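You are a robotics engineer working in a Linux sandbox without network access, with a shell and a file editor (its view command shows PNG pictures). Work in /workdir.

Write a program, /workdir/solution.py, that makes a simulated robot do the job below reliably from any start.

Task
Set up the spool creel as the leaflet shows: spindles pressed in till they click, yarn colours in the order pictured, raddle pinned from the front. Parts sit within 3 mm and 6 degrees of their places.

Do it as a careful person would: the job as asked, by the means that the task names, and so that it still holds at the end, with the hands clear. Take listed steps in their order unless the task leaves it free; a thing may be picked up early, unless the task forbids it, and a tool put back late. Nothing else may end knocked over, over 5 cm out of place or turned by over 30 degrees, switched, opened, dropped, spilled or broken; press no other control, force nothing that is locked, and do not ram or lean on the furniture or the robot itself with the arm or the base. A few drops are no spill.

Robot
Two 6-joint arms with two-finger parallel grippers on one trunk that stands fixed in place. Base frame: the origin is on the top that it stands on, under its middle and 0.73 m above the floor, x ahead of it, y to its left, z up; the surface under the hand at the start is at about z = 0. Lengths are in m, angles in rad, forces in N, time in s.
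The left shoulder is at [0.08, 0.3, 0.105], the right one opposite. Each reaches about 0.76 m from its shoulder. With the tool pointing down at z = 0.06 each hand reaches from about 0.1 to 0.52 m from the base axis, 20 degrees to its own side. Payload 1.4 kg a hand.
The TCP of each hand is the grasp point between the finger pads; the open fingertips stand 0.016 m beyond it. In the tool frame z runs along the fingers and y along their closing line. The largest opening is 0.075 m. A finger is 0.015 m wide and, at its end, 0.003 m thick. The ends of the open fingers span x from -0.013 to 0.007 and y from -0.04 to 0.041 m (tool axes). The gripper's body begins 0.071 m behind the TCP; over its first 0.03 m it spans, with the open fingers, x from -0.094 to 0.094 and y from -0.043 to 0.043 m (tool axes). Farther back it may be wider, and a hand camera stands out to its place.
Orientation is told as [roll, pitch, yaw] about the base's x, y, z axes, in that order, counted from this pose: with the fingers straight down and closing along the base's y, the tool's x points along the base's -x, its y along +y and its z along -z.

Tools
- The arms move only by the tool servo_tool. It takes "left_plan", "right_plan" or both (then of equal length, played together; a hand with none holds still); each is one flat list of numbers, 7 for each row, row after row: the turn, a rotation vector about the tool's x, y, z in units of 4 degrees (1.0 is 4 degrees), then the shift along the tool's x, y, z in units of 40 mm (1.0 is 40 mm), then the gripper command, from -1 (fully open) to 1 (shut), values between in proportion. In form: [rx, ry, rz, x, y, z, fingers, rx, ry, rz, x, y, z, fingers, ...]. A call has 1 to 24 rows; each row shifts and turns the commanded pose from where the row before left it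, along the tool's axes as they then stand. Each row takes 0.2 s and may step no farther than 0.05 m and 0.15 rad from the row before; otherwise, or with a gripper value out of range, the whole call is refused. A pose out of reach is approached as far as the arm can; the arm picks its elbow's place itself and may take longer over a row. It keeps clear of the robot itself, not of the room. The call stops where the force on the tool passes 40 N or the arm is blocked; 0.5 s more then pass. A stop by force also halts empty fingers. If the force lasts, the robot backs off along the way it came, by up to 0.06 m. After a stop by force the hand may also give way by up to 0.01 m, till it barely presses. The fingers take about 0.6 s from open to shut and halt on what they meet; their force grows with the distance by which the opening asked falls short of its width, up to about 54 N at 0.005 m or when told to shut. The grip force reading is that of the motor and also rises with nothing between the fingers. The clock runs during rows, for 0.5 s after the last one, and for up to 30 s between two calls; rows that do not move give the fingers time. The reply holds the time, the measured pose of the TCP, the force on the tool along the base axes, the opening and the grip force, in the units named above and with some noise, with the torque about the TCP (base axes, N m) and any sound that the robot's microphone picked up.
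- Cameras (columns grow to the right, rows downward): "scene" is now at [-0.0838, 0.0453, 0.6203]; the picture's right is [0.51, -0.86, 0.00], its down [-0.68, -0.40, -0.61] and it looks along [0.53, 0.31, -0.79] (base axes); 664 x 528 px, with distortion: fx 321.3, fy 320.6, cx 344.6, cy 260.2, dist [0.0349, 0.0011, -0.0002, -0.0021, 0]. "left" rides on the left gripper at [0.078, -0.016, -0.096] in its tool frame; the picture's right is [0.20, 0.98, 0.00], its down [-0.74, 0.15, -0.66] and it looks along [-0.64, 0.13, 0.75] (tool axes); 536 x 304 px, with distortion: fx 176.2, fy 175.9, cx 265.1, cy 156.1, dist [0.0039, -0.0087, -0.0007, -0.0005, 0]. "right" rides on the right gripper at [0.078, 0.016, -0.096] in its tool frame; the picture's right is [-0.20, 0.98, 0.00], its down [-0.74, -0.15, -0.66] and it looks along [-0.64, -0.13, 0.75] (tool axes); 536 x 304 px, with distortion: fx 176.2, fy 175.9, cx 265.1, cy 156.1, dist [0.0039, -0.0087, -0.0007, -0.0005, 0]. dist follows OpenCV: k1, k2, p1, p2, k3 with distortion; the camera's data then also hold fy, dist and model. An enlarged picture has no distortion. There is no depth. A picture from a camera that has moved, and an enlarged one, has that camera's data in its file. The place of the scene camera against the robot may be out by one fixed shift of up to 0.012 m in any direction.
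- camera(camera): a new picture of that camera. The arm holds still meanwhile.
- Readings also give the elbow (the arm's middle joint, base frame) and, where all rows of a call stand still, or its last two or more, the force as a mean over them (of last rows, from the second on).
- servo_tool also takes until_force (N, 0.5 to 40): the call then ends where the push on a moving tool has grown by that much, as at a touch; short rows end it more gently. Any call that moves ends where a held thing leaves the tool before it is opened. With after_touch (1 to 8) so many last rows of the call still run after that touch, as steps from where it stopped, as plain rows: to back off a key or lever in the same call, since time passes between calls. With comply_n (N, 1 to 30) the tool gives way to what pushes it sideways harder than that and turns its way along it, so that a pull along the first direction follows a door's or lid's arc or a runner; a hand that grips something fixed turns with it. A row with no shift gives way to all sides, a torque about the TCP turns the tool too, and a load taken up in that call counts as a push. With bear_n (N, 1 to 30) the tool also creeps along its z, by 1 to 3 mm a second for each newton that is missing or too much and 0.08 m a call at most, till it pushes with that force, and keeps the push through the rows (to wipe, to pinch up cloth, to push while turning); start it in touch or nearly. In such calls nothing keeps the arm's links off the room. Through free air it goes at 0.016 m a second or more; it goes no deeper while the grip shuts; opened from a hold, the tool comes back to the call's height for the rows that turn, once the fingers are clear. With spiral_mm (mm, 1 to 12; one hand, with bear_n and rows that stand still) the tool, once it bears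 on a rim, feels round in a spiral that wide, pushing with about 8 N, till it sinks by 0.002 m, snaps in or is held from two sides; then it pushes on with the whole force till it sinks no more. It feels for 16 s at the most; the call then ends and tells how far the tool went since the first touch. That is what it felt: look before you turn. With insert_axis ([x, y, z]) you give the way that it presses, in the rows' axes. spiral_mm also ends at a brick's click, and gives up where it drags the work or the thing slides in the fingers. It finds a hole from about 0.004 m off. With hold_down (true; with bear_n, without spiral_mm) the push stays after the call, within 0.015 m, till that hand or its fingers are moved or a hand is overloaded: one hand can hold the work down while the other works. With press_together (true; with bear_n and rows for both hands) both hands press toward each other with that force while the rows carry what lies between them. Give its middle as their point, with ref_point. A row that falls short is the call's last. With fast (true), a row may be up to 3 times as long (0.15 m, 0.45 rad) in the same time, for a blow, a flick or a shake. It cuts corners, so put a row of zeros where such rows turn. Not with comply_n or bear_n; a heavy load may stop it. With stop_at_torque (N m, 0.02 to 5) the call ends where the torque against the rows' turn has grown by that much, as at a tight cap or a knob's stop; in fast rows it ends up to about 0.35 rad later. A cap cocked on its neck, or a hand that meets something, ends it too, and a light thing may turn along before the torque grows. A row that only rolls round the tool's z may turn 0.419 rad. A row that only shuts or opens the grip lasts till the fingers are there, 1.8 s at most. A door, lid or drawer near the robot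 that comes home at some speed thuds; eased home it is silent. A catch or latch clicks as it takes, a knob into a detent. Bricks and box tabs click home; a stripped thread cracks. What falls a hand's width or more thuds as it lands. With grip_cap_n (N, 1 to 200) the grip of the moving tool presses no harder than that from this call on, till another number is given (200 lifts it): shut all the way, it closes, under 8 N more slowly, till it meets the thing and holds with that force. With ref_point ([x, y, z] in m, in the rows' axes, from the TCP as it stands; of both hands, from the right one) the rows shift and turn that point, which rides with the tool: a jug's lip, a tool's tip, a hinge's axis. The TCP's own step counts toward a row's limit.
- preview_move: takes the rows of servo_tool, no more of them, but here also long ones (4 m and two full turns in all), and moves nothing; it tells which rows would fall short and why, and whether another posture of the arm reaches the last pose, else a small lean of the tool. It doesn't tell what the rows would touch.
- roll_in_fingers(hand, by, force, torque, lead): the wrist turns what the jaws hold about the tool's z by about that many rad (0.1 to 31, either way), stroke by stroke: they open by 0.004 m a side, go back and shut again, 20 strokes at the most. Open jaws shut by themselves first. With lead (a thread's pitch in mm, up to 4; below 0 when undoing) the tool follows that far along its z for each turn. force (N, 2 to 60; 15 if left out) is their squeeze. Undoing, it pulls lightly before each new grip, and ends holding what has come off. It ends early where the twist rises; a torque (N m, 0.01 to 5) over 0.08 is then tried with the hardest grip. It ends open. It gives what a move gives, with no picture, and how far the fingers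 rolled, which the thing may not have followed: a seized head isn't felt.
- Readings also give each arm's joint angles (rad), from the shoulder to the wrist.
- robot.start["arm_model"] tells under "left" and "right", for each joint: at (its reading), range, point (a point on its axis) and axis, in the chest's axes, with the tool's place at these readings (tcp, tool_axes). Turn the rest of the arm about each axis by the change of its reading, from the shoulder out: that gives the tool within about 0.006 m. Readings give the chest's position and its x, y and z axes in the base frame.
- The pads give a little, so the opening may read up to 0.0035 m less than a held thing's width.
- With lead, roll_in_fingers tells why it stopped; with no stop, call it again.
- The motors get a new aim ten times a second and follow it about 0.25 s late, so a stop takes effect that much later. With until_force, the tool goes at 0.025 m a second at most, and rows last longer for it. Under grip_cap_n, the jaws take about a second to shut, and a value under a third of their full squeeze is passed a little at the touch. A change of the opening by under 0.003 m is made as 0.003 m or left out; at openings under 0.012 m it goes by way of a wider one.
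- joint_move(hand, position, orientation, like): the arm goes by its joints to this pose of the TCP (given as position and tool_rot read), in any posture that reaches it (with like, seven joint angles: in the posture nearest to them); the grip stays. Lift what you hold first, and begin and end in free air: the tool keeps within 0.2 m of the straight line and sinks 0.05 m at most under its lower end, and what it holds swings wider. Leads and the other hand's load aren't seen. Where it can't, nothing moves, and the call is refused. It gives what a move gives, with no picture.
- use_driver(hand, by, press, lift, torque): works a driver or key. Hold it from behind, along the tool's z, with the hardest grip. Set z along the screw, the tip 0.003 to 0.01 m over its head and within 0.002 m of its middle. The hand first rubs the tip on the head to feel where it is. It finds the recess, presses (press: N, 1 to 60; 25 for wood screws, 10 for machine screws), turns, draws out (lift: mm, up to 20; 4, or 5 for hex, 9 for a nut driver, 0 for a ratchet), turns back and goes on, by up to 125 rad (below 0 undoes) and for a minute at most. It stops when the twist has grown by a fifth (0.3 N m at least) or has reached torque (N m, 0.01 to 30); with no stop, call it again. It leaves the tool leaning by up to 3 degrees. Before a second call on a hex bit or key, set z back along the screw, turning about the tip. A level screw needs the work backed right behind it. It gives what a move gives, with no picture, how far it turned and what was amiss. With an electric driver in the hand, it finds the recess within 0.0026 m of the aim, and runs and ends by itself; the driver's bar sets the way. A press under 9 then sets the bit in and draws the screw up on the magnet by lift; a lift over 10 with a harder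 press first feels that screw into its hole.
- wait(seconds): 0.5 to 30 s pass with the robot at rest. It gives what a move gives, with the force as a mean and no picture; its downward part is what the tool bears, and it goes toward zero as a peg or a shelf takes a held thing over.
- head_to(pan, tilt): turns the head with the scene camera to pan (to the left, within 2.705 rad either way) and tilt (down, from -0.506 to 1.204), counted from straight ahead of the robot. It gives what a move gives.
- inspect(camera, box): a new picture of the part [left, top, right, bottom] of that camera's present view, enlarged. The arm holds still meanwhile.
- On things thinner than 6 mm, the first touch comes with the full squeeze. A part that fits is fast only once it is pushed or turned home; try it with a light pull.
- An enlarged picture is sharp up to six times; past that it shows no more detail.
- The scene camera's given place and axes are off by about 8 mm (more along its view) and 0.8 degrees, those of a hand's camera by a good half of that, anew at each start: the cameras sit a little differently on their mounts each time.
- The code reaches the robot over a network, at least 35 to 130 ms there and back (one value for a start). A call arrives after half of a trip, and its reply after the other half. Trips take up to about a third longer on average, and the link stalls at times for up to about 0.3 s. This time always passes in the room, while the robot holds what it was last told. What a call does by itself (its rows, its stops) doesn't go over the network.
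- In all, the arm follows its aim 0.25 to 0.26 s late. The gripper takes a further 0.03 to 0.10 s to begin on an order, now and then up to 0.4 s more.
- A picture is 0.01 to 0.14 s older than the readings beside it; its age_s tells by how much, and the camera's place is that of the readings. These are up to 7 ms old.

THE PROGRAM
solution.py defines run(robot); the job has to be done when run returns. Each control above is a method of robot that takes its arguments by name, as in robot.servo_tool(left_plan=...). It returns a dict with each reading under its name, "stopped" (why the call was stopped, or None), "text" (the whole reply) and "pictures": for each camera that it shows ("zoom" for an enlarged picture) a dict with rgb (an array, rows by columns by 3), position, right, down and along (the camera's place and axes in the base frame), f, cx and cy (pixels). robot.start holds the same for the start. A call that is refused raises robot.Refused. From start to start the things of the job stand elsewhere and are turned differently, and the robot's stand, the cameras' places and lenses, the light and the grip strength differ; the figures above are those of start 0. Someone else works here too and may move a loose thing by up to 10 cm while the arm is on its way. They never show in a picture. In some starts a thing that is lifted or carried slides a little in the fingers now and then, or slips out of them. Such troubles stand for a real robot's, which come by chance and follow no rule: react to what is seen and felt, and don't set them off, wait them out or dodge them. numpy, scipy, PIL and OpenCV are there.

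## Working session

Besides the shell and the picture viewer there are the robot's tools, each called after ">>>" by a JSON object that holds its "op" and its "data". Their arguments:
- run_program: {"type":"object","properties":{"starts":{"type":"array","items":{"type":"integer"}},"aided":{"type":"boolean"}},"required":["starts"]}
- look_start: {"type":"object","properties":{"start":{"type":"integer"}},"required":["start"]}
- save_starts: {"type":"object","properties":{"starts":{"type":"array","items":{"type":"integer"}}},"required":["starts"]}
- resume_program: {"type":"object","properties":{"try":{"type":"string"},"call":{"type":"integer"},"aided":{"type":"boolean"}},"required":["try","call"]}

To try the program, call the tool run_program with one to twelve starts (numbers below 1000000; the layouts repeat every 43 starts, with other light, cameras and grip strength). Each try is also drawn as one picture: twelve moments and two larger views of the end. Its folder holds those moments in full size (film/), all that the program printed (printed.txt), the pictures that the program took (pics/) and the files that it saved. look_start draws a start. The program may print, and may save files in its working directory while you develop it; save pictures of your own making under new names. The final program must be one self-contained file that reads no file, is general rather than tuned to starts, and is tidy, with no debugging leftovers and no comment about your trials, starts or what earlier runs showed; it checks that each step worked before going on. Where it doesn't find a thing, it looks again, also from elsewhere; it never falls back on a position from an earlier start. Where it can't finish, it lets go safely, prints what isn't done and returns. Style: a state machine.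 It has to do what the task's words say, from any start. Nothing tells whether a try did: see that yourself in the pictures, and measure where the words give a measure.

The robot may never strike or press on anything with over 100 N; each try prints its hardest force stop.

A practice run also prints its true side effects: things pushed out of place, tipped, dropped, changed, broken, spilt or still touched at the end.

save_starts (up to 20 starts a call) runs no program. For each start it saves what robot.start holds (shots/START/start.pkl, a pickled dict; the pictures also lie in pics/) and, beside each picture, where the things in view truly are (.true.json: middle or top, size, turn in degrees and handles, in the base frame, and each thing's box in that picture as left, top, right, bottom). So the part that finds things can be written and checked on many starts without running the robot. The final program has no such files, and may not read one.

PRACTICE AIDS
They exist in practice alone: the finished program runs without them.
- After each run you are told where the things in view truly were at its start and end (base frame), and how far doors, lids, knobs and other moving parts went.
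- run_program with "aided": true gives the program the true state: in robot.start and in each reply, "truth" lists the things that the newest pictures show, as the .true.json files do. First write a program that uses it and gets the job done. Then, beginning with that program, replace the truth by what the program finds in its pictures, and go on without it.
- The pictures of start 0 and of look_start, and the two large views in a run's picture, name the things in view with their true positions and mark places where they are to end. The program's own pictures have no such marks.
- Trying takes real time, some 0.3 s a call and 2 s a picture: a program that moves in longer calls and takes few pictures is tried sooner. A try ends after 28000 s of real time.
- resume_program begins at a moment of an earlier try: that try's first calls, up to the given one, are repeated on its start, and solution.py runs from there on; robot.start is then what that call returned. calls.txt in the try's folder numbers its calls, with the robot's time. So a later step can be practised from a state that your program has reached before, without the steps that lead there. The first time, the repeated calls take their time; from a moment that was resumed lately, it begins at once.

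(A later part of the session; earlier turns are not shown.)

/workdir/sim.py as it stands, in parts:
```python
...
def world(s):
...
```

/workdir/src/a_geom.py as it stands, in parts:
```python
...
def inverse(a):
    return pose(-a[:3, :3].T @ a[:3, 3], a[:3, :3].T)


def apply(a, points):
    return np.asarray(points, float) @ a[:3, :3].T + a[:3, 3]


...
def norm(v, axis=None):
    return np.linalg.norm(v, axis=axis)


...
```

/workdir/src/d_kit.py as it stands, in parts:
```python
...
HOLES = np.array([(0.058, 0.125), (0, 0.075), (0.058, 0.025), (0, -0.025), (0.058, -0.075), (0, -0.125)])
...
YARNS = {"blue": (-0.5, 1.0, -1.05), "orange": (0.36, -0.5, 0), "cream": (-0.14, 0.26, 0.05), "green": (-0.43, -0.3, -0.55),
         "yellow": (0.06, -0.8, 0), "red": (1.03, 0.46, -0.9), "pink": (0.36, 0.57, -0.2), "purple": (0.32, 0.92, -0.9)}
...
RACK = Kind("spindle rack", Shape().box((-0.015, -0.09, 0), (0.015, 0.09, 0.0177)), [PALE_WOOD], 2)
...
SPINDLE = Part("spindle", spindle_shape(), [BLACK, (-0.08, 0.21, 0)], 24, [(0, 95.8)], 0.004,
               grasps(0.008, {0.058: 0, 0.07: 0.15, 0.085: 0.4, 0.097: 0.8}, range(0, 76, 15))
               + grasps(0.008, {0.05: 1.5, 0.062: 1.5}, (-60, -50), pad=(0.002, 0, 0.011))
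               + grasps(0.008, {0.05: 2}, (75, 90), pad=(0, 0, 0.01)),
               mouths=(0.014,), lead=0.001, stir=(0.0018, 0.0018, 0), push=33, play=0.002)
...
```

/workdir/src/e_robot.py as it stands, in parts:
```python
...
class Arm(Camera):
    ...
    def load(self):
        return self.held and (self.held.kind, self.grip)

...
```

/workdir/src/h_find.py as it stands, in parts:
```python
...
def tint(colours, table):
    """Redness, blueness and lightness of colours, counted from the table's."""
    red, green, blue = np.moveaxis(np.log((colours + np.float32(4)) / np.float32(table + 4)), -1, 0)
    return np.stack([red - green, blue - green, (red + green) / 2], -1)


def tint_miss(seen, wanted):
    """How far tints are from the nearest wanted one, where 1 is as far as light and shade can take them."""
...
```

View /workdir/view/a.png

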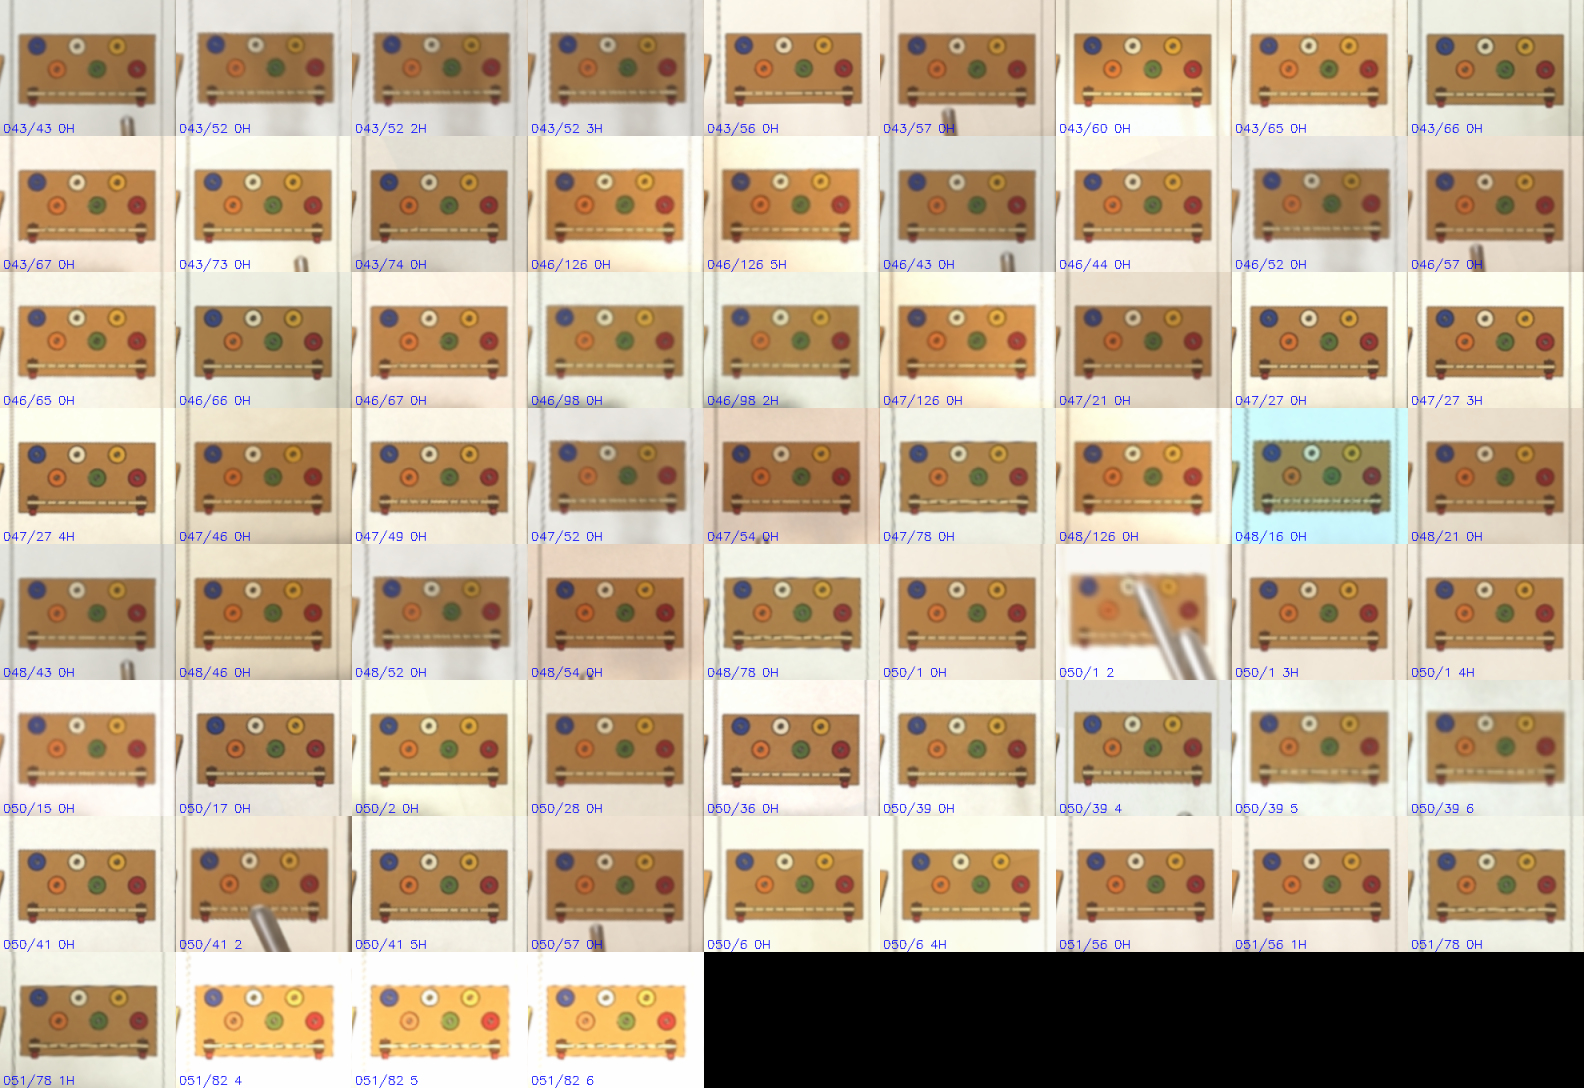

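```bash
cd /workdir; cat > o4.py <<'E'
import sys
exec(open('/workdir/t_mos.py').read().split("if __name__")[0])
from scipy.optimize import linear_sum_assignment
np.set_printoptions(precision=2,suppress=True,linewidth=220)
o=pickle.load(open('/workdir/view/leaf.pkl','rb'))
angles = np.arange(12) * np.pi / 6
def at(im,p):
    r=((.17-p[:,0])/.34*169).astype(np.float32); c=((.22-p[:,1])/.44*219).astype(np.float32)
    return cv2.remap(np.float32(im),c[None],r[None],1)[0]
D=[]
for d,k,h,im in o:
    discs=at(im,(HOLES[:, None] + 0.015 * np.c_[np.cos(angles), np.sin(angles)]).reshape(-1, 2))
    wood=at(im,np.c_[0.058-HOLES[:,0],HOLES[:,1]])
    D.append(np.median(tint(discs,np.median(wood,0)).reshape(6,-1,3),1))
D=np.array(D); names='blue orange cream green yellow red'.split(); Y=np.array([YARNS[n] for n in names])
for i,n in enumerate(names): print(n,D[:,i].mean(0),D[:,i].std(0),Y[i],D[-1,i])
m=D.mean(0)
for c in range(3): print(np.polyfit(m[:,c],Y[:,c],1))
keys=list(YARNS)
for (d,k,h,im),x in zip(o,D):
    x=x-0
    real=x*(1.7,1.25,1.3)*1.25/np.ptp(x[:,0]*1.7)*np.ptp(Y[:,0])/1.25 if 0 else x*(1.6,1.3,1.4)+(0.1,0,-0.2)
    C=np.array([tint_miss(real,[YARNS[n]]) for n in keys]).T
    r,c=linear_sum_assignment(C**2)
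    best=(C**2)[r,c].sum(); alt=[]
    for i in range(6):
        C2=C**2; C2[i,c[i]]=99; rr,cc=linear_sum_assignment(C2); alt.append(C2[rr,cc].sum())
    if [keys[j] for j in c]!=names or min(alt)-best<1.5 or C[r,c].max()>1: print(d,k,[keys[j] for j in c]==names,C[r,c],'%.1f'%(min(alt)-best))
E
python3 o4.py; cat src/header.py
```

```text
blue [-0.34  0.93 -0.69] [0.06 0.08 0.07] [-0.5   1.   -1.05] [-0.23  0.99 -0.67]
orange [ 0.22 -0.1  -0.03] [0.04 0.05 0.04] [ 0.36 -0.5   0.  ] [ 0.05  0.11 -0.05]
cream [-0.24  0.34  0.29] [0.02 0.06 0.07] [-0.14  0.26  0.05] [-0.25  0.61  0.11]
green [-0.41 -0.02 -0.38] [0.04 0.06 0.08] [-0.43 -0.3  -0.55] [-0.3  -0.02 -0.27]
yellow [-0.04 -0.29  0.11] [0.04 0.06 0.06] [ 0.06 -0.8   0.  ] [-0.19 -0.04  0.07]
red [ 0.54  0.41 -0.49] [0.07 0.05 0.04] [ 1.03  0.46 -0.9 ] [ 0.68  0.43 -0.42]
[1.54 0.13]
[ 1.5 -0.3]
[ 1.25 -0.16]
043_start43 0 True [0.44 1.05 0.98 0.85 0.91 0.18] 2.8
043_start52 0 True [0.39 1.06 0.8  0.99 0.97 0.52] 2.3
043_start52 2 True [0.44 1.12 0.78 0.97 0.99 0.48] 2.2
043_start52 3 True [0.39 1.1  0.81 0.99 0.99 0.52] 2.2
043_start56 0 True [0.45 1.   1.11 1.05 0.85 0.26] 3.2
043_start57 0 True [0.42 1.11 1.   0.9  1.01 0.3 ] 2.4
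043_start60 0 True [0.7  0.93 1.35 1.01 0.74 0.33] 2.8
043_start65 0 True [0.42 1.07 1.65 1.   1.02 0.16] 2.1
043_start66 0 True [0.48 1.07 1.05 1.12 0.87 0.24] 2.6
043_start67 0 True [0.4  1.01 1.21 0.82 0.95 0.16] 2.8
043_start73 0 True [0.43 0.94 1.26 0.98 0.85 0.14] 3.1
043_start74 0 True [0.63 1.11 1.09 1.08 0.79 0.3 ] 2.9
046_start126 0 True [0.52 1.18 1.44 0.91 1.19 0.32] 1.8
046_start126 5 True [0.5  1.32 1.49 0.94 1.18 0.39] 1.0
046_start43 0 True [0.44 1.05 0.98 0.85 0.91 0.18] 2.8
046_start44 0 True [0.52 1.08 1.12 1.05 0.8  0.17] 2.8
046_start52 0 True [0.39 1.06 0.8  0.99 0.97 0.52] 2.3
046_start57 0 True [0.43 1.12 1.   0.91 1.01 0.3 ] 2.3
046_start65 0 True [0.43 1.07 1.65 1.01 1.03 0.16] 2.1
046_start66 0 True [0.49 1.07 1.05 1.12 0.88 0.24] 2.6
046_start67 0 True [0.38 1.01 1.2  0.82 0.94 0.16] 2.8
046_start98 0 True [0.49 1.07 1.02 0.86 1.05 0.34] 2.4
046_start98 2 True [0.47 1.14 1.02 0.9  1.02 0.32] 2.2
047_start126 0 True [0.52 1.18 1.44 0.91 1.19 0.32] 1.8
047_start21 0 True [0.44 1.04 1.04 0.94 0.91 0.17] 2.8
047_start27 0 True [0.59 1.06 1.19 1.26 0.9  0.27] 2.8
047_start27 3 True [0.61 1.1  1.16 1.22 0.93 0.27] 2.7
047_start27 4 True [0.62 1.05 1.25 1.32 0.9  0.31] 2.9
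047_start46 0 True [0.54 1.02 1.2  1.15 0.8  0.19] 3.1
047_start49 0 True [0.47 1.1  1.24 1.05 0.97 0.23] 2.4
047_start52 0 True [0.38 1.07 0.8  1.   0.97 0.51] 2.3
047_start54 0 True [0.61 1.12 1.16 1.12 0.77 0.33] 2.8
047_start78 0 True [0.45 1.11 1.04 1.06 0.99 0.29] 2.4
048_start126 0 True [0.52 1.18 1.44 0.9  1.19 0.32] 1.8
048_start16 0 True [0.34 1.07 0.88 1.04 1.   0.4 ] 2.5
048_start21 0 True [0.45 1.05 1.05 0.95 0.91 0.17] 2.7
048_start43 0 True [0.44 1.05 0.98 0.85 0.91 0.18] 2.8
048_start46 0 True [0.55 1.02 1.2  1.15 0.8  0.19] 3.0
048_start52 0 True [0.37 1.06 0.81 0.98 0.98 0.5 ] 2.4
048_start54 0 True [0.6  1.11 1.16 1.12 0.77 0.33] 2.8
048_start78 0 True [0.44 1.11 1.03 1.06 0.99 0.3 ] 2.4
050_start1 0 True [0.43 1.1  1.11 0.97 1.02 0.2 ] 2.2
050_start1 2 False [1.33 1.15 1.   1.09 1.31 1.2 ] 0.9
050_start1 3 True [0.41 1.1  1.08 0.96 1.   0.2 ] 2.3
050_start1 4 True [0.42 1.08 1.11 0.96 1.01 0.21] 2.4
050_start15 0 True [0.43 1.1  1.07 0.88 1.08 0.37] 2.2
050_start17 0 True [0.68 1.08 1.12 1.24 0.9  0.31] 2.6
050_start2 0 True [0.5  1.   1.12 1.   0.78 0.27] 3.1
050_start28 0 True [0.49 1.09 1.11 0.96 0.86 0.16] 2.6
050_start36 0 True [0.58 1.16 1.1  1.23 0.91 0.31] 2.1
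050_start39 0 True [0.42 1.1  1.22 1.01 1.04 0.25] 2.3
050_start39 4 True [0.44 1.06 1.03 1.06 0.9  0.22] 2.9
050_start39 5 True [0.42 1.1  0.88 1.02 1.14 0.48] 2.1
050_start39 6 True [0.44 1.06 0.87 0.86 1.15 0.55] 2.3
050_start41 0 True [0.53 1.09 1.21 1.18 0.91 0.3 ] 2.6
050_start41 2 True [0.81 1.24 0.56 1.04 1.22 1.1 ] 0.2
050_start41 5 True [0.53 1.09 1.14 1.18 0.91 0.32] 2.8
050_start57 0 True [0.41 1.1  1.   0.88 1.01 0.29] 2.4
050_start6 0 True [0.32 1.   0.97 0.94 0.97 0.78] 1.6
050_start6 4 True [0.28 1.01 0.96 0.89 1.01 0.83] 1.3
051_start56 0 True [0.44 1.   1.11 1.04 0.85 0.26] 3.2
051_start56 1 True [0.44 1.02 1.1  1.08 0.82 0.26] 3.1
051_start78 0 True [0.45 1.11 1.04 1.06 0.98 0.3 ] 2.4
051_start78 1 True [0.5  1.12 1.09 1.12 0.99 0.3 ] 2.4
051_start82 4 False [0.77 1.31 1.93 0.78 1.39 0.45] 0.0
051_start82 5 False [0.82 1.3  1.89 0.81 1.38 0.54] 0.0
051_start82 6 False [0.82 1.3  1.89 0.86 1.32 0.47] 0.0
"""Sets up the spool creel as its leaflet shows: spindles, spools, posts, raddle, pins.

The head's camera finds the kit by fitting the edges of known shapes to its picture, and reads the
yarn colours off the leaflet. For each part, the arm and the grasp are planned against all that was
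found. The hand's camera then guides the fingers onto the part and the part into its seat, and checks
that it is home. Every picture also corrects how far the soft arms lie from their readings.

The job itself is the state machine at the end of this file.
"""
```

```bash
cd /workdir; sed -i 's/real=x\*(1.7.*$/real=x*(1.55,1.5,1.25)+(0.13,-0.3,-0.16)/' o4.py; python3 o4.py | tail -n +10; grep -n "leaflet" runs/051_start82/*.txt | grep -v calls | cut -c1-200 | head; cat rg.sh; head -12 src/a_geom.py; grep -n "^import\|^from" src/*.py
```

```text
043_start65 0 True [0.37 0.32 1.08 0.35 0.19 0.28] 4.0
046_start65 0 True [0.38 0.33 1.08 0.35 0.19 0.28] 4.0
050_start1 2 False [1.55 0.34 0.57 1.44 0.61 1.72] 0.1
050_start41 2 True [1.02 0.5  0.76 0.45 0.47 1.23] 1.1
051_start82 4 True [0.76 1.21 1.53 0.42 1.21 0.45] 1.3
051_start82 5 True [0.81 1.18 1.59 0.46 1.18 0.52] 0.9
051_start82 6 True [0.81 1.2  1.56 0.44 1.27 0.47] 1.0
runs/051_start82/out.txt:11:[18 21s] FOUND leaflet 0.81 [621. 340. 125.] yaw -1  
runs/051_start82/out.txt:35:[18 21s] leaflet ['purple', 'orange', 'cream', 'yellow', 'yellow', 'red'] [1.25 1.01 0.35 0.9  0.72 0.99]
runs/051_start82/out.txt:36:[18 21s]    pic 3 s f834 r9 leaflet 0.81/260 holder 0.90/260 block 0.84/209 rack 0.91/209 rack 0.71/188 raddle 0.90/260 spool 0.90/154 spool 0.88/154 spool 0.87/138 spool 0
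runs/051_start82/out.txt:38:[30 61s]    pic 4 s f834 r8 base 0.91/260 leaflet 0.84/89 holder 0.90/260 block 0.83/208 rack 0.89/209 rack 0.78/188 raddle 0.85/65 spindle 0.91/139 spindle 0.88/139 spindl
runs/051_start82/out.txt:45:[33 70s]    pic 5 l f152 r46 base 0.99/180 leaflet 0.68/260 rack 0.73/21 rack 0.79/198 raddle 0.85/260 spindle 0.87/78 spindle 0.71/13 spindle 0.83/137 spindle 0.79/116 spi
runs/051_start82/out.txt:47:[35 73s]    pic 6 l f152 r14 leaflet 0.58/260 rack 0.85/25 raddle 0.91/37 spindle 0.81/38 spindle 0.79/109 spindle 0.89/78 | [-2.4  3.2 -1.6 -0.4  0.1  0.3]
runs/051_start82/out.txt:49:[37 77s]    pic 7 l f152 r8 base 0.99/138 leaflet 0.64/260 raddle 0.84/260 spool 0.87/153 spool 0.89/142 spool 0.82/57 spool 0.88/109 spool 0.87/92 spool 0.84/153 | [ 1.2 -
runs/051_start82/out.txt:57:[49 101s]    pic 9 r f152 r42 base 0.87/260 leaflet 0.60/260 holder 0.85/260 block 0.84/203 rack 0.85/218 rack 0.79/193 raddle 0.74/260 spindle 0.78/140 spindle 0.83/139 sp
runs/051_start82/out.txt:59:[51 105s]    pic 10 r f152 r8 base 0.89/260 leaflet 0.61/260 holder 0.98/74 block 0.89/61 rack 0.87/201 rack 0.61/137 raddle 0.77/260 spindle 0.88/140 spindle 0.81/139 spin
runs/051_start82/out.txt:61:[53 109s]    pic 11 r f152 r8 base 0.85/260 leaflet 0.57/260 holder 0.95/251 block 0.99/32 rack 0.87/129 rack 0.71/117 raddle 0.71/260 spindle 0.84/139 spindle 0.77/139 spi
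#!/bin/bash
# rg.sh RUNDIR from to [width] [regex]
awk -v a=$2 -v b=$3 '{n=substr($1,2)+0; if(n>=a&&n<=b)print}' /workdir/runs/$1/out.txt | grep -v sweep | grep -E "${5:-.}" | cut -c1-${4:-200}
import collections
import contextlib
import functools
import itertools

import cv2
import numpy as np
from scipy import ndimage
from scipy.spatial.transform import Rotation

EX, EY, EZ = np.eye(3)
DEG = np.pi / 180
src/a_geom.py:1:import collections
src/a_geom.py:2:import contextlib
src/a_geom.py:3:import functools
src/a_geom.py:4:import itertools
src/a_geom.py:6:import cv2
src/a_geom.py:7:import numpy as np
src/a_geom.py:8:from scipy import ndimage
src/a_geom.py:9:from scipy.spatial.transform import Rotation
```

```bash
cd /workdir; ./rg.sh 051_start82 560 800 190 "STATE|FOUND|found|SETBACK|CHOOSE|seated|PUSH" | head -90; python3 - <<'E'
exec(open('/workdir/t_mos.py').read().split("if __name__")[0])
for s in range(43):
    B,T=world(s)
    R=[t for t in T if t.kind is RACK]
    n=[sum(1 for u in T if u.kind is SPINDLE and norm((u.middle-r.middle)[:2])<0.08 and abs(apply(inverse(r.pose),u.middle)[0])<0.01) for r in R]
    if n!=[3,3]: print(s,n)
E
```

```text
[574 675s] STATE release cpu 97 wall 1368 mem 312
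[578 679s] STATE choose cpu 97 wall 1377 mem 312
[578 679s] STATE plan cpu 97 wall 1377 mem 312
[578 679s] CHOOSE left post left tilt -30 w24 at [ 0.  0. 48.] cost 3.4 
[578 679s] STATE reach cpu 97 wall 1377 mem 312
[582 686s] STATE grasp cpu 98 wall 1387 mem 312
[597 697s] STATE carry cpu 98 wall 1409 mem 312
[600 710s] STATE insert cpu 100 wall 1444 mem 312
[616 724s] STATE release cpu 101 wall 1519 mem 312
[620 727s] STATE choose cpu 101 wall 1529 mem 312
[620 727s] STATE search cpu 101 wall 1529 mem 312
[631 733s]    found? post 0.25 [239.  60.  45.] yaw -1  in post holder
[631 733s] FOUND post 0.79 [234. 470.  67.] yaw -1  
[631 733s] STATE choose cpu 113 wall 1561 mem 354
[631 733s] STATE plan cpu 113 wall 1561 mem 354
[631 733s] CHOOSE right post left tilt 15 w30 at [ 0.  1. 87.] cost 7.1 
[631 733s] STATE reach cpu 113 wall 1562 mem 354
[634 750s] SETBACK reach there is no room for the fingers at the post
[634 750s] STATE recover cpu 114 wall 1585 mem 354
[634 750s] STATE choose cpu 114 wall 1585 mem 354
[634 750s] STATE plan cpu 114 wall 1585 mem 354
[634 750s] CHOOSE right post left tilt -0 w30 at [ 0.  3. 86.] cost 7.2 
[634 750s] STATE reach cpu 114 wall 1585 mem 354
[637 753s] STATE grasp cpu 115 wall 1592 mem 354
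[644 757s] SETBACK grasp the post is not where it was
[644 757s] STATE recover cpu 115 wall 1602 mem 354
[651 765s]    found? post 0.00 [244. 482.  51.] yaw -1  in base
[651 765s]    found? post 0.61 [440. 455.  15.] yaw -149 lying 
[651 765s] STATE choose cpu 121 wall 1620 mem 354
[651 765s] STATE search cpu 121 wall 1620 mem 354
[657 772s]    found? post 0.00 [244. 482.  51.] yaw -1  in base
[657 772s]    found? post 0.51 [332. 398.  67.] yaw 141  
[669 784s]    found? post 0.23 [239.  60.  45.] yaw -1  in post holder
[669 784s] FOUND post 0.79 [234. 470.  67.] yaw -0  
[669 784s] STATE choose cpu 137 wall 1671 mem 412
[669 784s] STATE plan cpu 137 wall 1671 mem 412
[669 784s] CHOOSE right post left tilt 15 w30 at [ 0.  1. 87.] cost 7.6 
[669 784s] STATE reach cpu 138 wall 1671 mem 412
[672 802s] SETBACK reach there is no room for the fingers at the post
[672 802s] STATE recover cpu 138 wall 1690 mem 412
[672 802s] STATE choose cpu 138 wall 1690 mem 412
[672 802s] STATE plan cpu 138 wall 1690 mem 412
[672 802s] CHOOSE right post left tilt -0 w30 at [ 0.  3. 86.] cost 7.4 
[672 802s] STATE reach cpu 139 wall 1691 mem 412
[675 804s] STATE grasp cpu 139 wall 1695 mem 412
[678 806s] SETBACK grasp the post is not where it was
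[678 806s] STATE recover cpu 139 wall 1699 mem 412
[685 812s]    found? post 0.00 [244. 482.  51.] yaw -1  in base
[685 812s]    found? post 0.52 [232. 462.  67.] yaw 159  
[685 812s] STATE choose cpu 144 wall 1714 mem 412
[685 812s] STATE search cpu 144 wall 1714 mem 412
[691 818s]    found? post 0.00 [244. 482.  51.] yaw -1  in base
[691 818s]    found? post 0.53 [371. 425.  36.] yaw -52 lying 
[703 830s]    found? post 0.23 [239.  60.  45.] yaw -1  in post holder
[703 830s] FOUND post 0.83 [234. 470.  67.] yaw -1  
[703 830s] STATE choose cpu 160 wall 1763 mem 479
[703 830s] STATE plan cpu 160 wall 1763 mem 479
[703 830s] CHOOSE right post left tilt 15 w30 at [ 0.  1. 87.] cost 8.1 
[703 830s] STATE reach cpu 160 wall 1764 mem 479
[706 847s] SETBACK reach there is no room for the fingers at the post
[706 847s] STATE recover cpu 161 wall 1783 mem 479
[706 847s] STATE choose cpu 161 wall 1783 mem 479
[706 847s] STATE plan cpu 161 wall 1783 mem 479
[706 847s] CHOOSE right post left tilt -0 w30 at [ 0.  3. 86.] cost 8.1 
[706 847s] STATE reach cpu 161 wall 1783 mem 479
[709 850s] STATE grasp cpu 161 wall 1788 mem 479
[712 851s] SETBACK grasp the post is not where it was
[712 851s] STATE recover cpu 161 wall 1791 mem 479
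[719 858s]    found? post 0.00 [244. 482.  51.] yaw -1  in base
[719 858s]    found? post 0.52 [233. 463.  67.] yaw 159  
[719 858s] STATE choose cpu 166 wall 1806 mem 479
[719 858s] STATE search cpu 166 wall 1806 mem 479
[725 863s]    found? post 0.00 [244. 482.  51.] yaw -1  in base
[725 863s]    found? post 0.55 [231. 457.  67.] yaw 159  
[737 875s]    found? post 0.22 [239.  60.  45.] yaw -2  in post holder
[737 875s] FOUND post 0.79 [234. 470.  67.] yaw -1  
[737 875s] STATE choose cpu 182 wall 1858 mem 521
[737 875s] STATE plan cpu 182 wall 1858 mem 521
[737 875s] CHOOSE right post left tilt 15 w30 at [ 0.  1. 87.] cost 8.6 
[737 875s] STATE reach cpu 182 wall 1858 mem 521
[740 892s] SETBACK reach there is no room for the fingers at the post
[740 892s] STATE recover cpu 183 wall 1877 mem 521
[740 892s] STATE choose cpu 183 wall 1877 mem 521
[740 892s] STATE plan cpu 183 wall 1877 mem 521
[740 892s] CHOOSE right post left tilt -0 w30 at [ 0.  3. 86.] cost 8.8 
[740 892s] STATE reach cpu 183 wall 1877 mem 521
[743 895s] STATE grasp cpu 183 wall 1882 mem 521
[746 897s] SETBACK grasp the post is not where it was
[746 897s] STATE recover cpu 184 wall 1886 mem 521
[753 903s]    found? post 0.00 [244. 482.  51.] yaw -1  in base
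```

```bash
cd /workdir; grep -n "post" runs/051_start82/out.txt | grep -v "pic " | head -24 | cut -c1-150; tail -12 runs/051_start82/out.txt | cut -c1-200; tail -3 runs/051_start82/calls.txt | cut -c1-200; grep -n "parked" src/e_robot.py
```

```text
12:[18 21s] FOUND post holder 0.90 [235.  89.   9.] yaw -1  
13:[18 21s]    found? post 0.22 [239.  59.  45.] yaw -2  in post holder
14:[18 21s]    found? post 0.57 [ 377. -124.   43.] yaw 65  
39:[30 61s]    found? post 0.18 [239. 125.  45.] yaw 1  in post holder
40:[30 61s] FOUND post 0.63 [ 95. 418.  43.] yaw 59  
52:[44 84s]    found? post 0.00 [235. 121.  45.] yaw -1  in post holder
53:[44 84s]    found? post 0.46 [152. 971.  15.] yaw -2 lying 
65:[60 114s]    found? post -0.03 [239.  57.  45.] yaw -5  in post holder
66:[60 114s] FOUND post 0.70 [482. -76.  15.] yaw -153 lying 
67:[60 114s] FOUND post 0.89 [ 377. -122.   43.] yaw 69  
72:[69 136s]    found? post 0.00 [235. 121.  45.] yaw -1  in post holder
73:[69 136s]    found? post 0.35 [448.  43.  43.] yaw 133  
80:[75 140s]    found? post 0.00 [235. 121.  45.] yaw -1  in post holder
81:[75 140s]    found? post 0.38 [448.  43.  43.] yaw 133  
88:[81 145s]    found? post 0.00 [235. 121.  45.] yaw -1  in post holder
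89:[81 145s]    found? post 0.39 [421. 125.  43.] yaw 155  
578:[449 542s]    true forked post [100. 427.  40.] -31.0 32
579:[450 543s]    true forked post [100. 427.  40.] -30.0 32
580:[451 544s]    true forked post [100. 427.  40.] -29.0 32
582:[454 546s]    true forked post [ 99. 427.  40.] -28.0 33
584:[455 547s]    true forked post [ 99. 427.  40.] -27.0 33
586:[456 548s]    true forked post [ 98. 427.  40.] -26.0 32
589:[459 549s]    true forked post [ 97. 427.  40.] -25.0 32
591:[460 551s]    true forked post [ 97. 427.  40.] -24.0 32
[771 922s] STATE choose cpu 206 wall 1955 mem 577
[771 922s] STATE plan cpu 206 wall 1955 mem 577
[771 922s] CHOOSE right post left tilt 15 w30 at [ 0.  1. 87.] cost 9.1 
[771 922s] STATE reach cpu 207 wall 1956 mem 577
[771 922s]    sweep l [ 2.3   0.39 -0.45  1.45 -0.    0.  ] -> [ 0.75 -0.15  0.24  1.3   0.2  -0.77]
[774 940s]    pic 203 l f152 r9 post 0.45/231 base 0.88/56 leaflet 0.99/27 | [-0.1  0.3 -0.2  0.1  0.1  0.1] [ 0.4  4.2  0.   0.   0.  -0.8]
[774 940s]    pic 204 l f152 r28 post 0.60/226 base 0.83/62 leaflet 0.98/27 | [-0.1  0.2  0.   0.1  0.   0.1] [10.8  4.2  0.   0.   0.   1.6]
[774 940s] SETBACK reach there is no room for the fingers at the post
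[774 940s] STATE give_up cpu 207 wall 1975 mem 577
[774 940s] STATE finish cpu 207 wall 1975 mem 577
[774 940s]    sweep l [ 0.74 -0.15  0.23  1.3   0.2  -0.77] -> [ 2.3   0.4  -0.45  1.45  0.    0.  ]
[775 946s] STATE report cpu 207 wall 1982 mem 577
773 940.1 s inspect
774 940.1 s inspect
775 945.7 s servo_tool
109:        self.stand, self.parked = pose((0.06, 0.3 * sign, 0)), np.array([2.3 * sign, 0.4, -0.45, 1.45, 0, 0])
132:    def is_parked(self):
133:        return np.abs(self.q - self.parked).max() < 0.1
```

```bash
cd /workdir; cat src/f_plan.py; cat src/i_seat.py
```

```text
# ----------------------------------------------------------------------------------------------
# Planning: how to hold a part, and ways that keep clear of everything
# ----------------------------------------------------------------------------------------------

FAR = 0.03
STANDOFF = 0.05
EASY = 3.8
MAST = Shape().box((-0.07, -0.056, 0), (0.053, 0.056, 0.075)).rod((-0.01, 0), 2, 0, 0.14, 0.036).box((-0.2, -0.028, 0), (0.005, 0.028, 0.55))
TUCKED = np.array([0, -0.25, 0.05, 1.3, 0, 0])

Place = collections.namedtuple("Place", "pose way seat")
Way = collections.namedtuple("Way", "cost risk clear vias")
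Hold = collections.namedtuple("Hold", "arm grasp cost tool")
Route = collections.namedtuple("Route", "cost part hold stopover")


class Room:
    """Everything that an arm has to keep clear of.

    Where it is tight, the fingers open less widely, and the hand may enter the generous rim of the clutter's outline.
    """

    def __init__(self, arms):
        self.arms, self.things, self.clutter, self.tight = arms, [], None, False
        self.random = np.random.default_rng(0)

    @property
    def slack(self):
        """How much wider than a part the fingers open to take it."""
        return 0.01 if self.tight else 0.018

    def shows(self, view, points, skip=()):
        """Tells for each point whether the view has it in plain sight."""
        local = apply(inverse(view.eye), points)
        shown = (local[:, 2] > 0.02) & view.inside(view.pixels(local))
        solids = [(thing.kind.shape, thing.pose) for thing in self.things if thing not in skip]
        for arm in self.arms:
            own = norm(arm.eye()[:3, 3] - view.eye[:3, 3]) < 0.03
            solids += zip([*LINKS[:-1], gripper_shape(arm.opening) if own else LINKS[-1]], arm.links())
        for shape, placed in solids:
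            back = inverse(placed)
            shown[shown] = shape.first_hit(apply(back, view.eye[:3, 3]), apply(back, points[shown]), 0.002) > 1
        return shown

    def of(self, kind):
        return [thing for thing in self.things if thing.kind is kind]

    def arm_distance(self, points):
        """Distance of points from the nearer arm's foot."""
        return np.min([norm(points - arm.stand[:3, 3], -1) for arm in self.arms], 0)

    def crowded(self, thing, depth, skip=()):
        """Tells whether a thing would reach that deep into another one."""
        points = apply(thing.pose, thing.kind.core)
        return any(np.sort(other.kind.shape.distance(apply(inverse(other.pose), points)))[4] < -depth
                   for other in self.things if other not in (thing, thing.base, *skip))

    def space_round(self, fixture):
        """Least distance of a fixture from the other things on the table."""
        points = apply(fixture.pose, fixture.kind.balls[:, :3])
        others = [thing for thing in self.things if fixture not in (thing, thing.base)]
        return min([thing.kind.shape.distance(apply(inverse(thing.pose), points)).min() for thing in others]
                   + [self.clutter.distance(points).min()])

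    def clearance(self, arm, q, opening, load=None, skip=(), seats=()):
        """Least distance of the arm from anything, for each row of q. load is a kind and its grip.

        Things in skip are left out, and the load may touch its seats and the table that they are on.
        The other arm is parked: only one arm at a time leaves its parking place.
        """
        links = arm.links(q)
        sets = [(5, finger_balls(opening)), (5, arm.balls)]
        if load:
            sets.append((5, np.c_[apply(load[1], load[0].balls[:, :3]), load[0].balls[:, 3:]]))
        sets += list(LINK_BALLS.items())
        points = np.concatenate([balls[:, :3] @ links[:, k, :3, :3].transpose(0, 2, 1) + links[:, k, None, :3, 3] for k, balls in sets], 1)
        radii = np.concatenate([balls[:, 3] for _, balls in sets])
        ends = np.cumsum([len(balls) for _, balls in sets])
        own = np.ones(len(radii), bool)
        own[ends[1]:ends[2]] = not load
        least = np.minimum(np.where(own | (not seats), points[..., 2] - radii, FAR).min(1), FAR)

        wrist_out = ((links[:, 4, :3, 3] - links[:, 0, :3, 3]) * links[:, 0, :3, 0]).sum(1)
        least = np.minimum(least, wrist_out - 0.02)
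        hand, read = np.vstack([balls for k, balls in sets if k == 5]), link_poses(q)
        guarded = hand[:, :3] @ read[:, 5, :3, :3].transpose(0, 2, 1) + read[:, 5, None, :3, 3]
        for other in self.arms:
            beside = guarded + arm.stand[:3, 3] - other.stand[:3, 3]
            if np.abs(beside[..., 1]).min() < 0.3:
                distances = guard_distance(beside, read if other is arm else link_poses(other.parked[None]))
                least = np.minimum(least, (distances - hand[:, 3:].sum(1)).min(1))

        others = [(thing.kind.shape, thing.pose, thing in seats) for thing in self.things if thing not in skip]
        others += [(shape, link, False) for other in self.arms if other is not arm for shape, link in zip(LINKS, other.links(other.parked))]
        flat, count = points.reshape(-1, 3), len(radii)
        for shape, placed, seat in others + [(MAST, np.eye(4), False)]:
            corners = apply(placed, shape.corners())
            near = np.arange(len(flat))
            for axis in (1, 0, 2):
                values, reach = flat[near, axis], radii[near % count] + FAR
                near = near[(values > corners[:, axis].min() - reach) & (values < corners[:, axis].max() + reach)]
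            near = near[own[near % count]] if seat else near
            if len(near):
                np.minimum.at(least, near // count, shape.distance(apply(inverse(placed), flat[near])) - radii[near % count])
        if self.clutter:
            least = np.minimum(least, (self.clutter.distance(flat).reshape(-1, count) - radii).min(1) + 0.03 * self.tight)
        return least

    def holds(self, arm, part, grasp, place, grip, opening):
        """Tool poses that hold the part at a place, one for each turn that looks alike, and their costs.

        Without a grip the part is still to be grasped, and a reserve is kept for how it may come to sit.
        """
        grip, reserve = (inverse(grasp.tool), 1) if grip is None else (grip, 0)
        tools = place.pose @ part.kind.turns @ inverse(grip)
        backed = np.stack([tools @ pose(-EZ * STANDOFF * share) for share in (0, 0.3, 0.6, 1)], 1)
        lifted = np.stack([tools + pose(place.way * share) - np.eye(4) for share in (0, 0.3, 0.6, 1)], 1)
        q = arm.joints(np.concatenate([backed, lifted], 1))
        room = joint_room(q).min(1)
        costs = np.full(len(tools), np.inf)
        good = (room > 0.01 + 0.03 * reserve) & (np.nan_to_num(q[..., 2], nan=-9).min(1) > -1.2 + 0.15 * reserve) \
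            & (np.abs(np.diff(q[:, :4], axis=1)).max((1, 2)) < 0.7 - 0.2 * reserve)
        if good.any():
            empty = self.clearance(arm, q[good, :4].reshape(-1, 6), opening, skip=[part])
            laden = self.clearance(arm, q[good, 4:].reshape(-1, 6), grasp.width, (part.kind, grip), [part], place.seat)
            clear = np.minimum(empty, laden).reshape(-1, 4).min(1)
            at = q[good, 0]
            costs[good] = np.where(clear > -0.0005 + 0.002 * reserve, 0.012 / (clear.clip(0) + 0.001), np.inf) + 0.06 / room[good].clip(0, 0.3) \
                + 0.15 * at[:, 5] ** 2 + 0.4 * at[:, 4] ** 2 + 0.5 * np.minimum(at[:, 2] + 0.3, 0) ** 2
        return tools, costs

    def hold(self, arm, part, grasp, place, picking=False, grip=None):
        """The best way to hold the part at a place with a grasp; its cost is infinite if there is none."""
        tools, costs = self.holds(arm, part, grasp, place, grip, grasp.width + (self.slack if picking else part.kind.release))
        return Hold(arm, grasp, costs.min(), tools[costs.argmin()])

    def best_push(self, part, pushes, place):
        """The best of some poses of the shut fingers on a part at a place."""
        holds = [self.hold(arm, part, push, place) for arm in self.arms for push in pushes]
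        return min(holds, key=lambda hold: hold.cost + hold.grasp.cost + 0.4 * np.nan_to_num(norm(hold.arm.joints(hold.tool) - hold.arm.q)))

    def least_cost(self, kind, hold_by):
        """What the best grasp of a kind costs, where hold_by(arm, grasp) gives the hold."""
        least = 20
        for grasp, arm in itertools.product(sorted(kind.grasps, key=lambda grasp: grasp.cost), self.arms):
            if least > max(EASY, grasp.cost + 1):
                least = min(least, grasp.cost + hold_by(arm, grasp).cost)
        return least

    def hold_to_slide(self, spool, shift):
        """The best hold on a seated spool for sliding the base. The wrist bears the less, the more the fingers point that way."""
        board, found = spool.base, []
        start = board.pose
        for share in (0, 0.5, 1):
            board.pose = shifted(start, share * shift)
            found.append([Hold(arm, grasp, cost, tool) for arm in self.arms for grasp in spool.kind.grasps for tool, cost in
                          zip(*self.holds(arm, spool, grasp, Place(spool.pose, 0 * EZ, self.things), None, grasp.width + self.slack))])
        board.pose = start
        holds = [along[0]._replace(cost=max(hold.cost for hold in along) + 6 * norm(np.cross(along[0].tool[:3, 2], unit(shift)))) for along in zip(*found)]
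        return min(holds, key=lambda hold: hold.cost)

    def hold_over(self, arm, part, grasp, place, grip=None):
        """The best way to put the part down at a place. A slim one may be let go just over it, to keep the fingers off the table."""
        holds = []
        for drop in (0, 0.007, 0.014) if part.kind in (PIN, SPINDLE) else (0,):
            hold = self.hold(arm, part, grasp, place._replace(pose=shifted(place.pose, EZ * drop)), True, grip)
            holds.append(hold._replace(cost=hold.cost + 60 * drop))
            if hold.cost < EASY:
                break
        return min(holds, key=lambda hold: hold.cost)

    def side_views(self, arm, thing):
        """Joint angles at which the hand's camera has a thing in view from its side, the nearest first."""
        q = self.viewpoints(arm, thing.middle, 0.2)
        slant = unit((arm.tool(q) @ arm.seat())[:, :3, 3] - thing.middle) @ thing.pose[:3, 2]
        q = q[(slant > -0.1) & (slant < 0.75)]
        return q[np.argsort(norm(q - arm.q, 1))]

    def viewpoints(self, arm, target, distance):
        """Joint angles at which the hand's camera has a point in plain view, the handiest first."""
        seat = arm.seat()
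        ahead = seat[:3, 3] + distance * unit(np.array([-0.4, -0.3 * np.sign(seat[1, 3]), 1]))
        outward = np.arctan2(*(target - arm.stand[:3, 3])[1::-1])
        tools = np.array([pose(target, turn(EZ * (outward + yaw * DEG)) @ turn(-EY * tilt * DEG) @ DOWN) @ pose(-ahead)
                          for yaw in range(-120, 121, 20) for tilt in range(-45, 61, 15)])
        q = arm.joints(tools)
        q = q[(joint_room(q) > 0.1) & (tools[:, 2, 3] > (0.18 if arm.held else 0.13))]
        q = q[self.clearance(arm, q, arm.opening, arm.load, [arm.held]) > 0.02] if len(q) else q
        return q[np.argsort(0.3 * q[:, 5] ** 2 + q[:, 4] ** 2 + 0.1 / joint_room(q).clip(0, 0.4))]

    @staticmethod
    def raised(arm, q, height):
        """Joint angles with the tool so much higher, leaning outward as far as it needs to."""
        tool = shifted(arm.tool(q), EZ * height)
        across = np.array([np.sin(q[0]), -np.cos(q[0]), 0])
        found = arm.joints(np.array([nudged(tool, np.r_[0, 0, 0, across * lean]) for lean in np.arange(0, 1.2, 0.1)]))
        return next((row for row in found if joint_room(row) > 0.04), q)

    def way(self, arm, goal, opening):
        """Joint angles to pass through so as to reach the goal, or None."""
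        start, load, skip = arm.q, arm.load, [arm.held]
        ends = np.array([start, goal])
        end_room, end_at = self.clearance(arm, ends, opening, load, skip), arm.tool(ends)[:, :3, 3]
        lowest = np.vstack([apply(arm.grip, arm.held.kind.corners) if load else np.zeros((0, 3)), [EZ * FINGERTIP]])

        def heights(q):
            tools = arm.tool(q)
            return (lowest @ tools[:, 2, :3].T + tools[:, 2, 3]).min(0)

        def judge(vias):
            legs = list(itertools.pairwise([start, *vias, goal]))
            lengths = [np.abs((b - a) * (0.5, 0.5, 0.4, 0.25, 0.2, 0.15)).sum() for a, b in legs]
            q = np.vstack([np.linspace(a, b, int(length / 0.025) + 3) for (a, b), length in zip(legs, lengths)])
            away, clear = arm.tool(q)[:, None, :3, 3] - end_at, self.clearance(arm, q, opening, load, skip)
            short, too_short = (np.maximum(np.minimum(most, (end_room + growth * norm(away, -1)).min(1) - 0.003) - clear, 0)
                                for most, growth in ((0.022, 0.2), (0.013, 0.06)))
            low = np.minimum(0.1, (heights(ends) + norm(away[..., :2], -1)).min(1) - 0.01) - heights(q)
            risk = 8 * max(low.max(), 0) + 30 * short.sum() + 5 * too_short.any()
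            return Way(sum(lengths) + 0.1 * len(vias) + risk, risk, not too_short.any(), vias)

        def tucked(q):
            return np.r_[q[0], TUCKED[1:]]

        ups = [[self.raised(arm, q, height) for height in (0.05, 0.1, 0.15)] for q in ends]
        choices = [[q] for q in ups[0] + ups[1]] + [[a, b] for a in ups[0] for b in ups[1]]
        choices += [[ups[0][k], tucked(start), tucked(goal), ups[1][k]] for k in (0, 1)]
        choices += [[ups[0][1], tucked((start + goal) / 2), ups[1][1]]]
        ways = [judge([])]
        if ways[0].cost > 0.3:
            ways += map(judge, choices)
        for attempt in range(300):
            ways.sort(key=lambda way: way.cost)
            if ways[0].clear and ways[0].risk < 0.15 + 0.02 * attempt:
                return [*ways[0].vias, goal]
            vias = np.array([start, *ways[self.random.integers(min(4, len(ways)))].vias, goal])
            if len(vias) == 2 or (len(vias) < 7 and self.random.random() < 0.3):
                k = self.random.integers(1, len(vias))
                vias = np.insert(vias, k, self.raised(arm, (vias[k - 1] + vias[k]) / 2, self.random.uniform(0, 0.08)), 0)
            else:
                vias += self.random.normal(0, self.random.choice((0.05, 0.2)), vias.shape) * (self.random.random((len(vias), 1)) < 0.5)
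            ways.append(judge(list(np.clip(vias[1:-1], JOINT_LOW + 0.1, JOINT_HIGH - 0.05))))
        return None


# ----------------------------------------------------------------------------------------------
# Where the parts go
# ----------------------------------------------------------------------------------------------

class Seat:
    """A place on the base for a part. under lists the seats of the parts that it goes onto."""

    def __init__(self, name, kind, room, spot, under=(), colour=None):
        self.name, self.kind, self.room, self.spot, self.under, self.colour = name, kind, room, spot, under, colour
        self.board, self.spin, self.setbacks = room.of(BOARD)[0], np.eye(4), 0

    @property
    def part(self):
        """The part that is in it, home or not, or None."""
        return next((part for part in self.room.of(self.kind)
                     if part.base is self.board and norm((part.local - self.spot)[:3, 3]) < 0.035), None)

    @property
    def done(self):
        return self.part is not None and self.part.home

    def takes(self, part):
        if self.part:
            return part is self.part
        return part.kind is self.kind and part.colour == self.colour and part.base is not self.board

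    def loose(self):
        """The seated parts that it goes onto, with how far they may be from where they were seen last."""
        return {seat.part: np.array([0.0002] * 3 + [0.008, 0.008, 0 if seat.kind.round else 0.01]) for seat in self.under[:1] if self.kind is not RADDLE}

    def pose(self):
        """The part's pose at home, moved over to the spindle's tip or the post's hole as they truly stand."""
        home = self.board.pose @ self.spot @ self.spin
        if self.kind is SPOOL:
            return shifted(home, (apply(self.under[0].part.pose, EZ * 0.106) - apply(home, EZ * 0.08)) * (1, 1, 0))
        if self.kind is PIN:
            return shifted(home, apply(self.under[0].part.pose, EZ * POST_EYE) - apply(home, EZ * 0.02))
        return home

    def place(self, stop):
        """Where the part is let go, so far short of home."""
        home = self.pose()
        return Place(home @ pose(EZ * stop), home[:3, 2] * (self.kind.mouths[0] + 0.012 - stop), [self.board] + [seat.part for seat in self.under])

    def hold(self, arm, part, grasp, grip=None):
        """The best way to bring a part here with a grasp, and the stop at which it is let go."""
        for rank, stop in enumerate(self.kind.stops):
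            hold = self.room.hold(arm, part, grasp, self.place(stop), grip=grip)
            if hold.cost < np.inf:
                break
        return hold._replace(cost=hold.cost + 5 * rank), stop


def seats_as_pictured(room, colours):
    """The seats for each step of the leaflet; within a step, those farthest from the robot come first."""
    holes = np.argsort(-HOLES[:, 0], kind="stable")
    spindles = [Seat(f"spindle {k + 1}", SPINDLE, room, pose((*HOLES[k], 0.01))) for k in holes]
    spools = [Seat(f"{colours[k]} spool", SPOOL, room, pose((*HOLES[k], 0.036)), [under], colours[k]) for k, under in zip(holes, spindles)]
    posts = [Seat(f"{side} post", POST, room, pose((*at, 0.008))) for side, at in zip(("left", "right"), SOCKETS)]
    raddle = Seat("raddle", RADDLE, room, pose((SOCKETS[0, 0], 0, 0.061)), posts)
    pins = [Seat(f"{side} pin", PIN, room, post.spot @ pose((0.02, 0, POST_EYE), turn(-EY * np.pi / 2)), [post, raddle])
            for side, post in zip(("left", "right"), posts)]
    return [spindles, spools, posts, [raddle], pins]


def source_of(part, room):
    """The place that a part is taken from: out of a fixture along its own z, else straight up."""
    if part.base and part.base.kind is BLOCK:
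        return Place(part.pose, part.pose[:3, 2] * (depth_in_block(part) + 0.006), room.things)
    return Place(part.pose, part.pose[:3, 2] * (part.kind.mouths[0] + 0.01) if part.base else EZ * 0.027, room.things)


def depth_in_block(pin):
    return pin.local[0, 3] - BLOCK.shape.low[0]


def pushed_out(pin):
    """A pin's pose when its tip is about flush with the back of its block."""
    return pin.pose @ pose(EZ * (pin.local[0, 3] - BLOCK.shape.high[0] - 0.001))


def behind(pin, room):
    """The place at which the fingers end that push a pin out, short of the block."""
    return Place(pushed_out(pin) @ pose(-EZ * 0.003), -pin.pose[:3, 2] * 0.016, room.things)


def stopovers(part, room):
    """Free places on the table where a part can be put down to be taken anew, the best first."""
    kind, grid, found = part.kind, table_grid((0.3, 0), 0.8, 0.01), []
    points = grid.reshape(-1, 3) + EZ * 0.01
    free = np.min([thing.kind.shape.distance(apply(inverse(thing.pose), points)) for thing in room.things if thing is not part]
                  + [room.arm_distance(points) - 0.08, room.clutter.bare_round(points), MAST.distance(points) - 0.03, points[:, 0] - 0.03],
                  0).reshape(grid.shape[:2])
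    spots = grid[::3, ::3].reshape(-1, 3)
    handy = -0.4 * np.min([np.abs(norm(spots - arm.stand[:3, 3], 1) - 0.33) for arm in room.arms], 0) - 0.1 * norm(spots - part.middle, 1)
    for rest in kind.rests:
        for yaw in range(0, 360 // len(kind.turns) if rest[2, 2] > 0.9 else 360, 30):
            placed = flat_pose(0, 0, yaw * DEG) @ shifted(rest, -apply(rest, kind.middle) * (1, 1, 0))
            outline = np.unique(np.round(apply(placed, kind.balls[:, :3])[:, :2] / 0.01).astype(int), axis=0)
            space = np.min([np.roll(free, -cell, (0, 1))[::3, ::3].ravel() for cell in outline], 0)
            merit = np.where(space > 0.03, np.minimum(space, 0.09) + handy, -np.inf)
            for _ in range(4):
                k = merit.argmax()
                found.append((merit[k], Place(shifted(placed, spots[k]), EZ * 0.027, [part])))
                merit[norm(spots - spots[k], 1) < 0.15] = -np.inf
    return [place for merit, place in sorted(found, key=lambda entry: -entry[0]) if merit > -np.inf]


def cheapest_route(seat, parts):
    """The best part, arm and grasp for a seat, with a stopover on the table if no grasp suits both ends."""
    room, best = seat.room, Route(np.inf, parts[0], None, None)
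    ways = [(arm, grasp, grasp.cost + 0.4 * arm.is_parked + arm.trouble[seat, k])
            for arm in room.arms for k, grasp in enumerate(seat.kind.grasps)]
    endings = [(cost + seat.hold(arm, parts[0], grasp)[0].cost, arm, grasp) for arm, grasp, cost in ways]
    endings = sorted((ending for ending in endings if ending[0] < np.inf), key=lambda ending: ending[0])
    for (cost, arm, grasp), part in itertools.product(endings, parts):
        if cost + 0.6 < best.cost:
            hold = room.hold(arm, part, grasp, source_of(part, room), True)
            if cost + hold.cost < best.cost:
                best = Route(cost + hold.cost, part, hold, None)
    for part in parts[:2] if best.cost > 9 and endings else ():
        starts = [(cost, room.hold(arm, part, grasp, source_of(part, room), True)) for arm, grasp, cost in ways]
        starts = sorted(((cost + hold.cost, hold) for cost, hold in starts if hold.cost < np.inf), key=lambda start: start[0])[:6]
        for place in stopovers(part, room) if starts else ():
            first, hold = min(((cost + room.hold_over(hold.arm, part, hold.grasp, place).cost, hold) for cost, hold in starts), key=lambda start: start[0])
            for cost, arm, grasp in endings:
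                if first + cost + 0.6 < best.cost:
                    total = first + cost + room.hold(arm, part, grasp, place, True).cost
                    best = Route(total, part, hold, place) if total < best.cost else best
    return best
```

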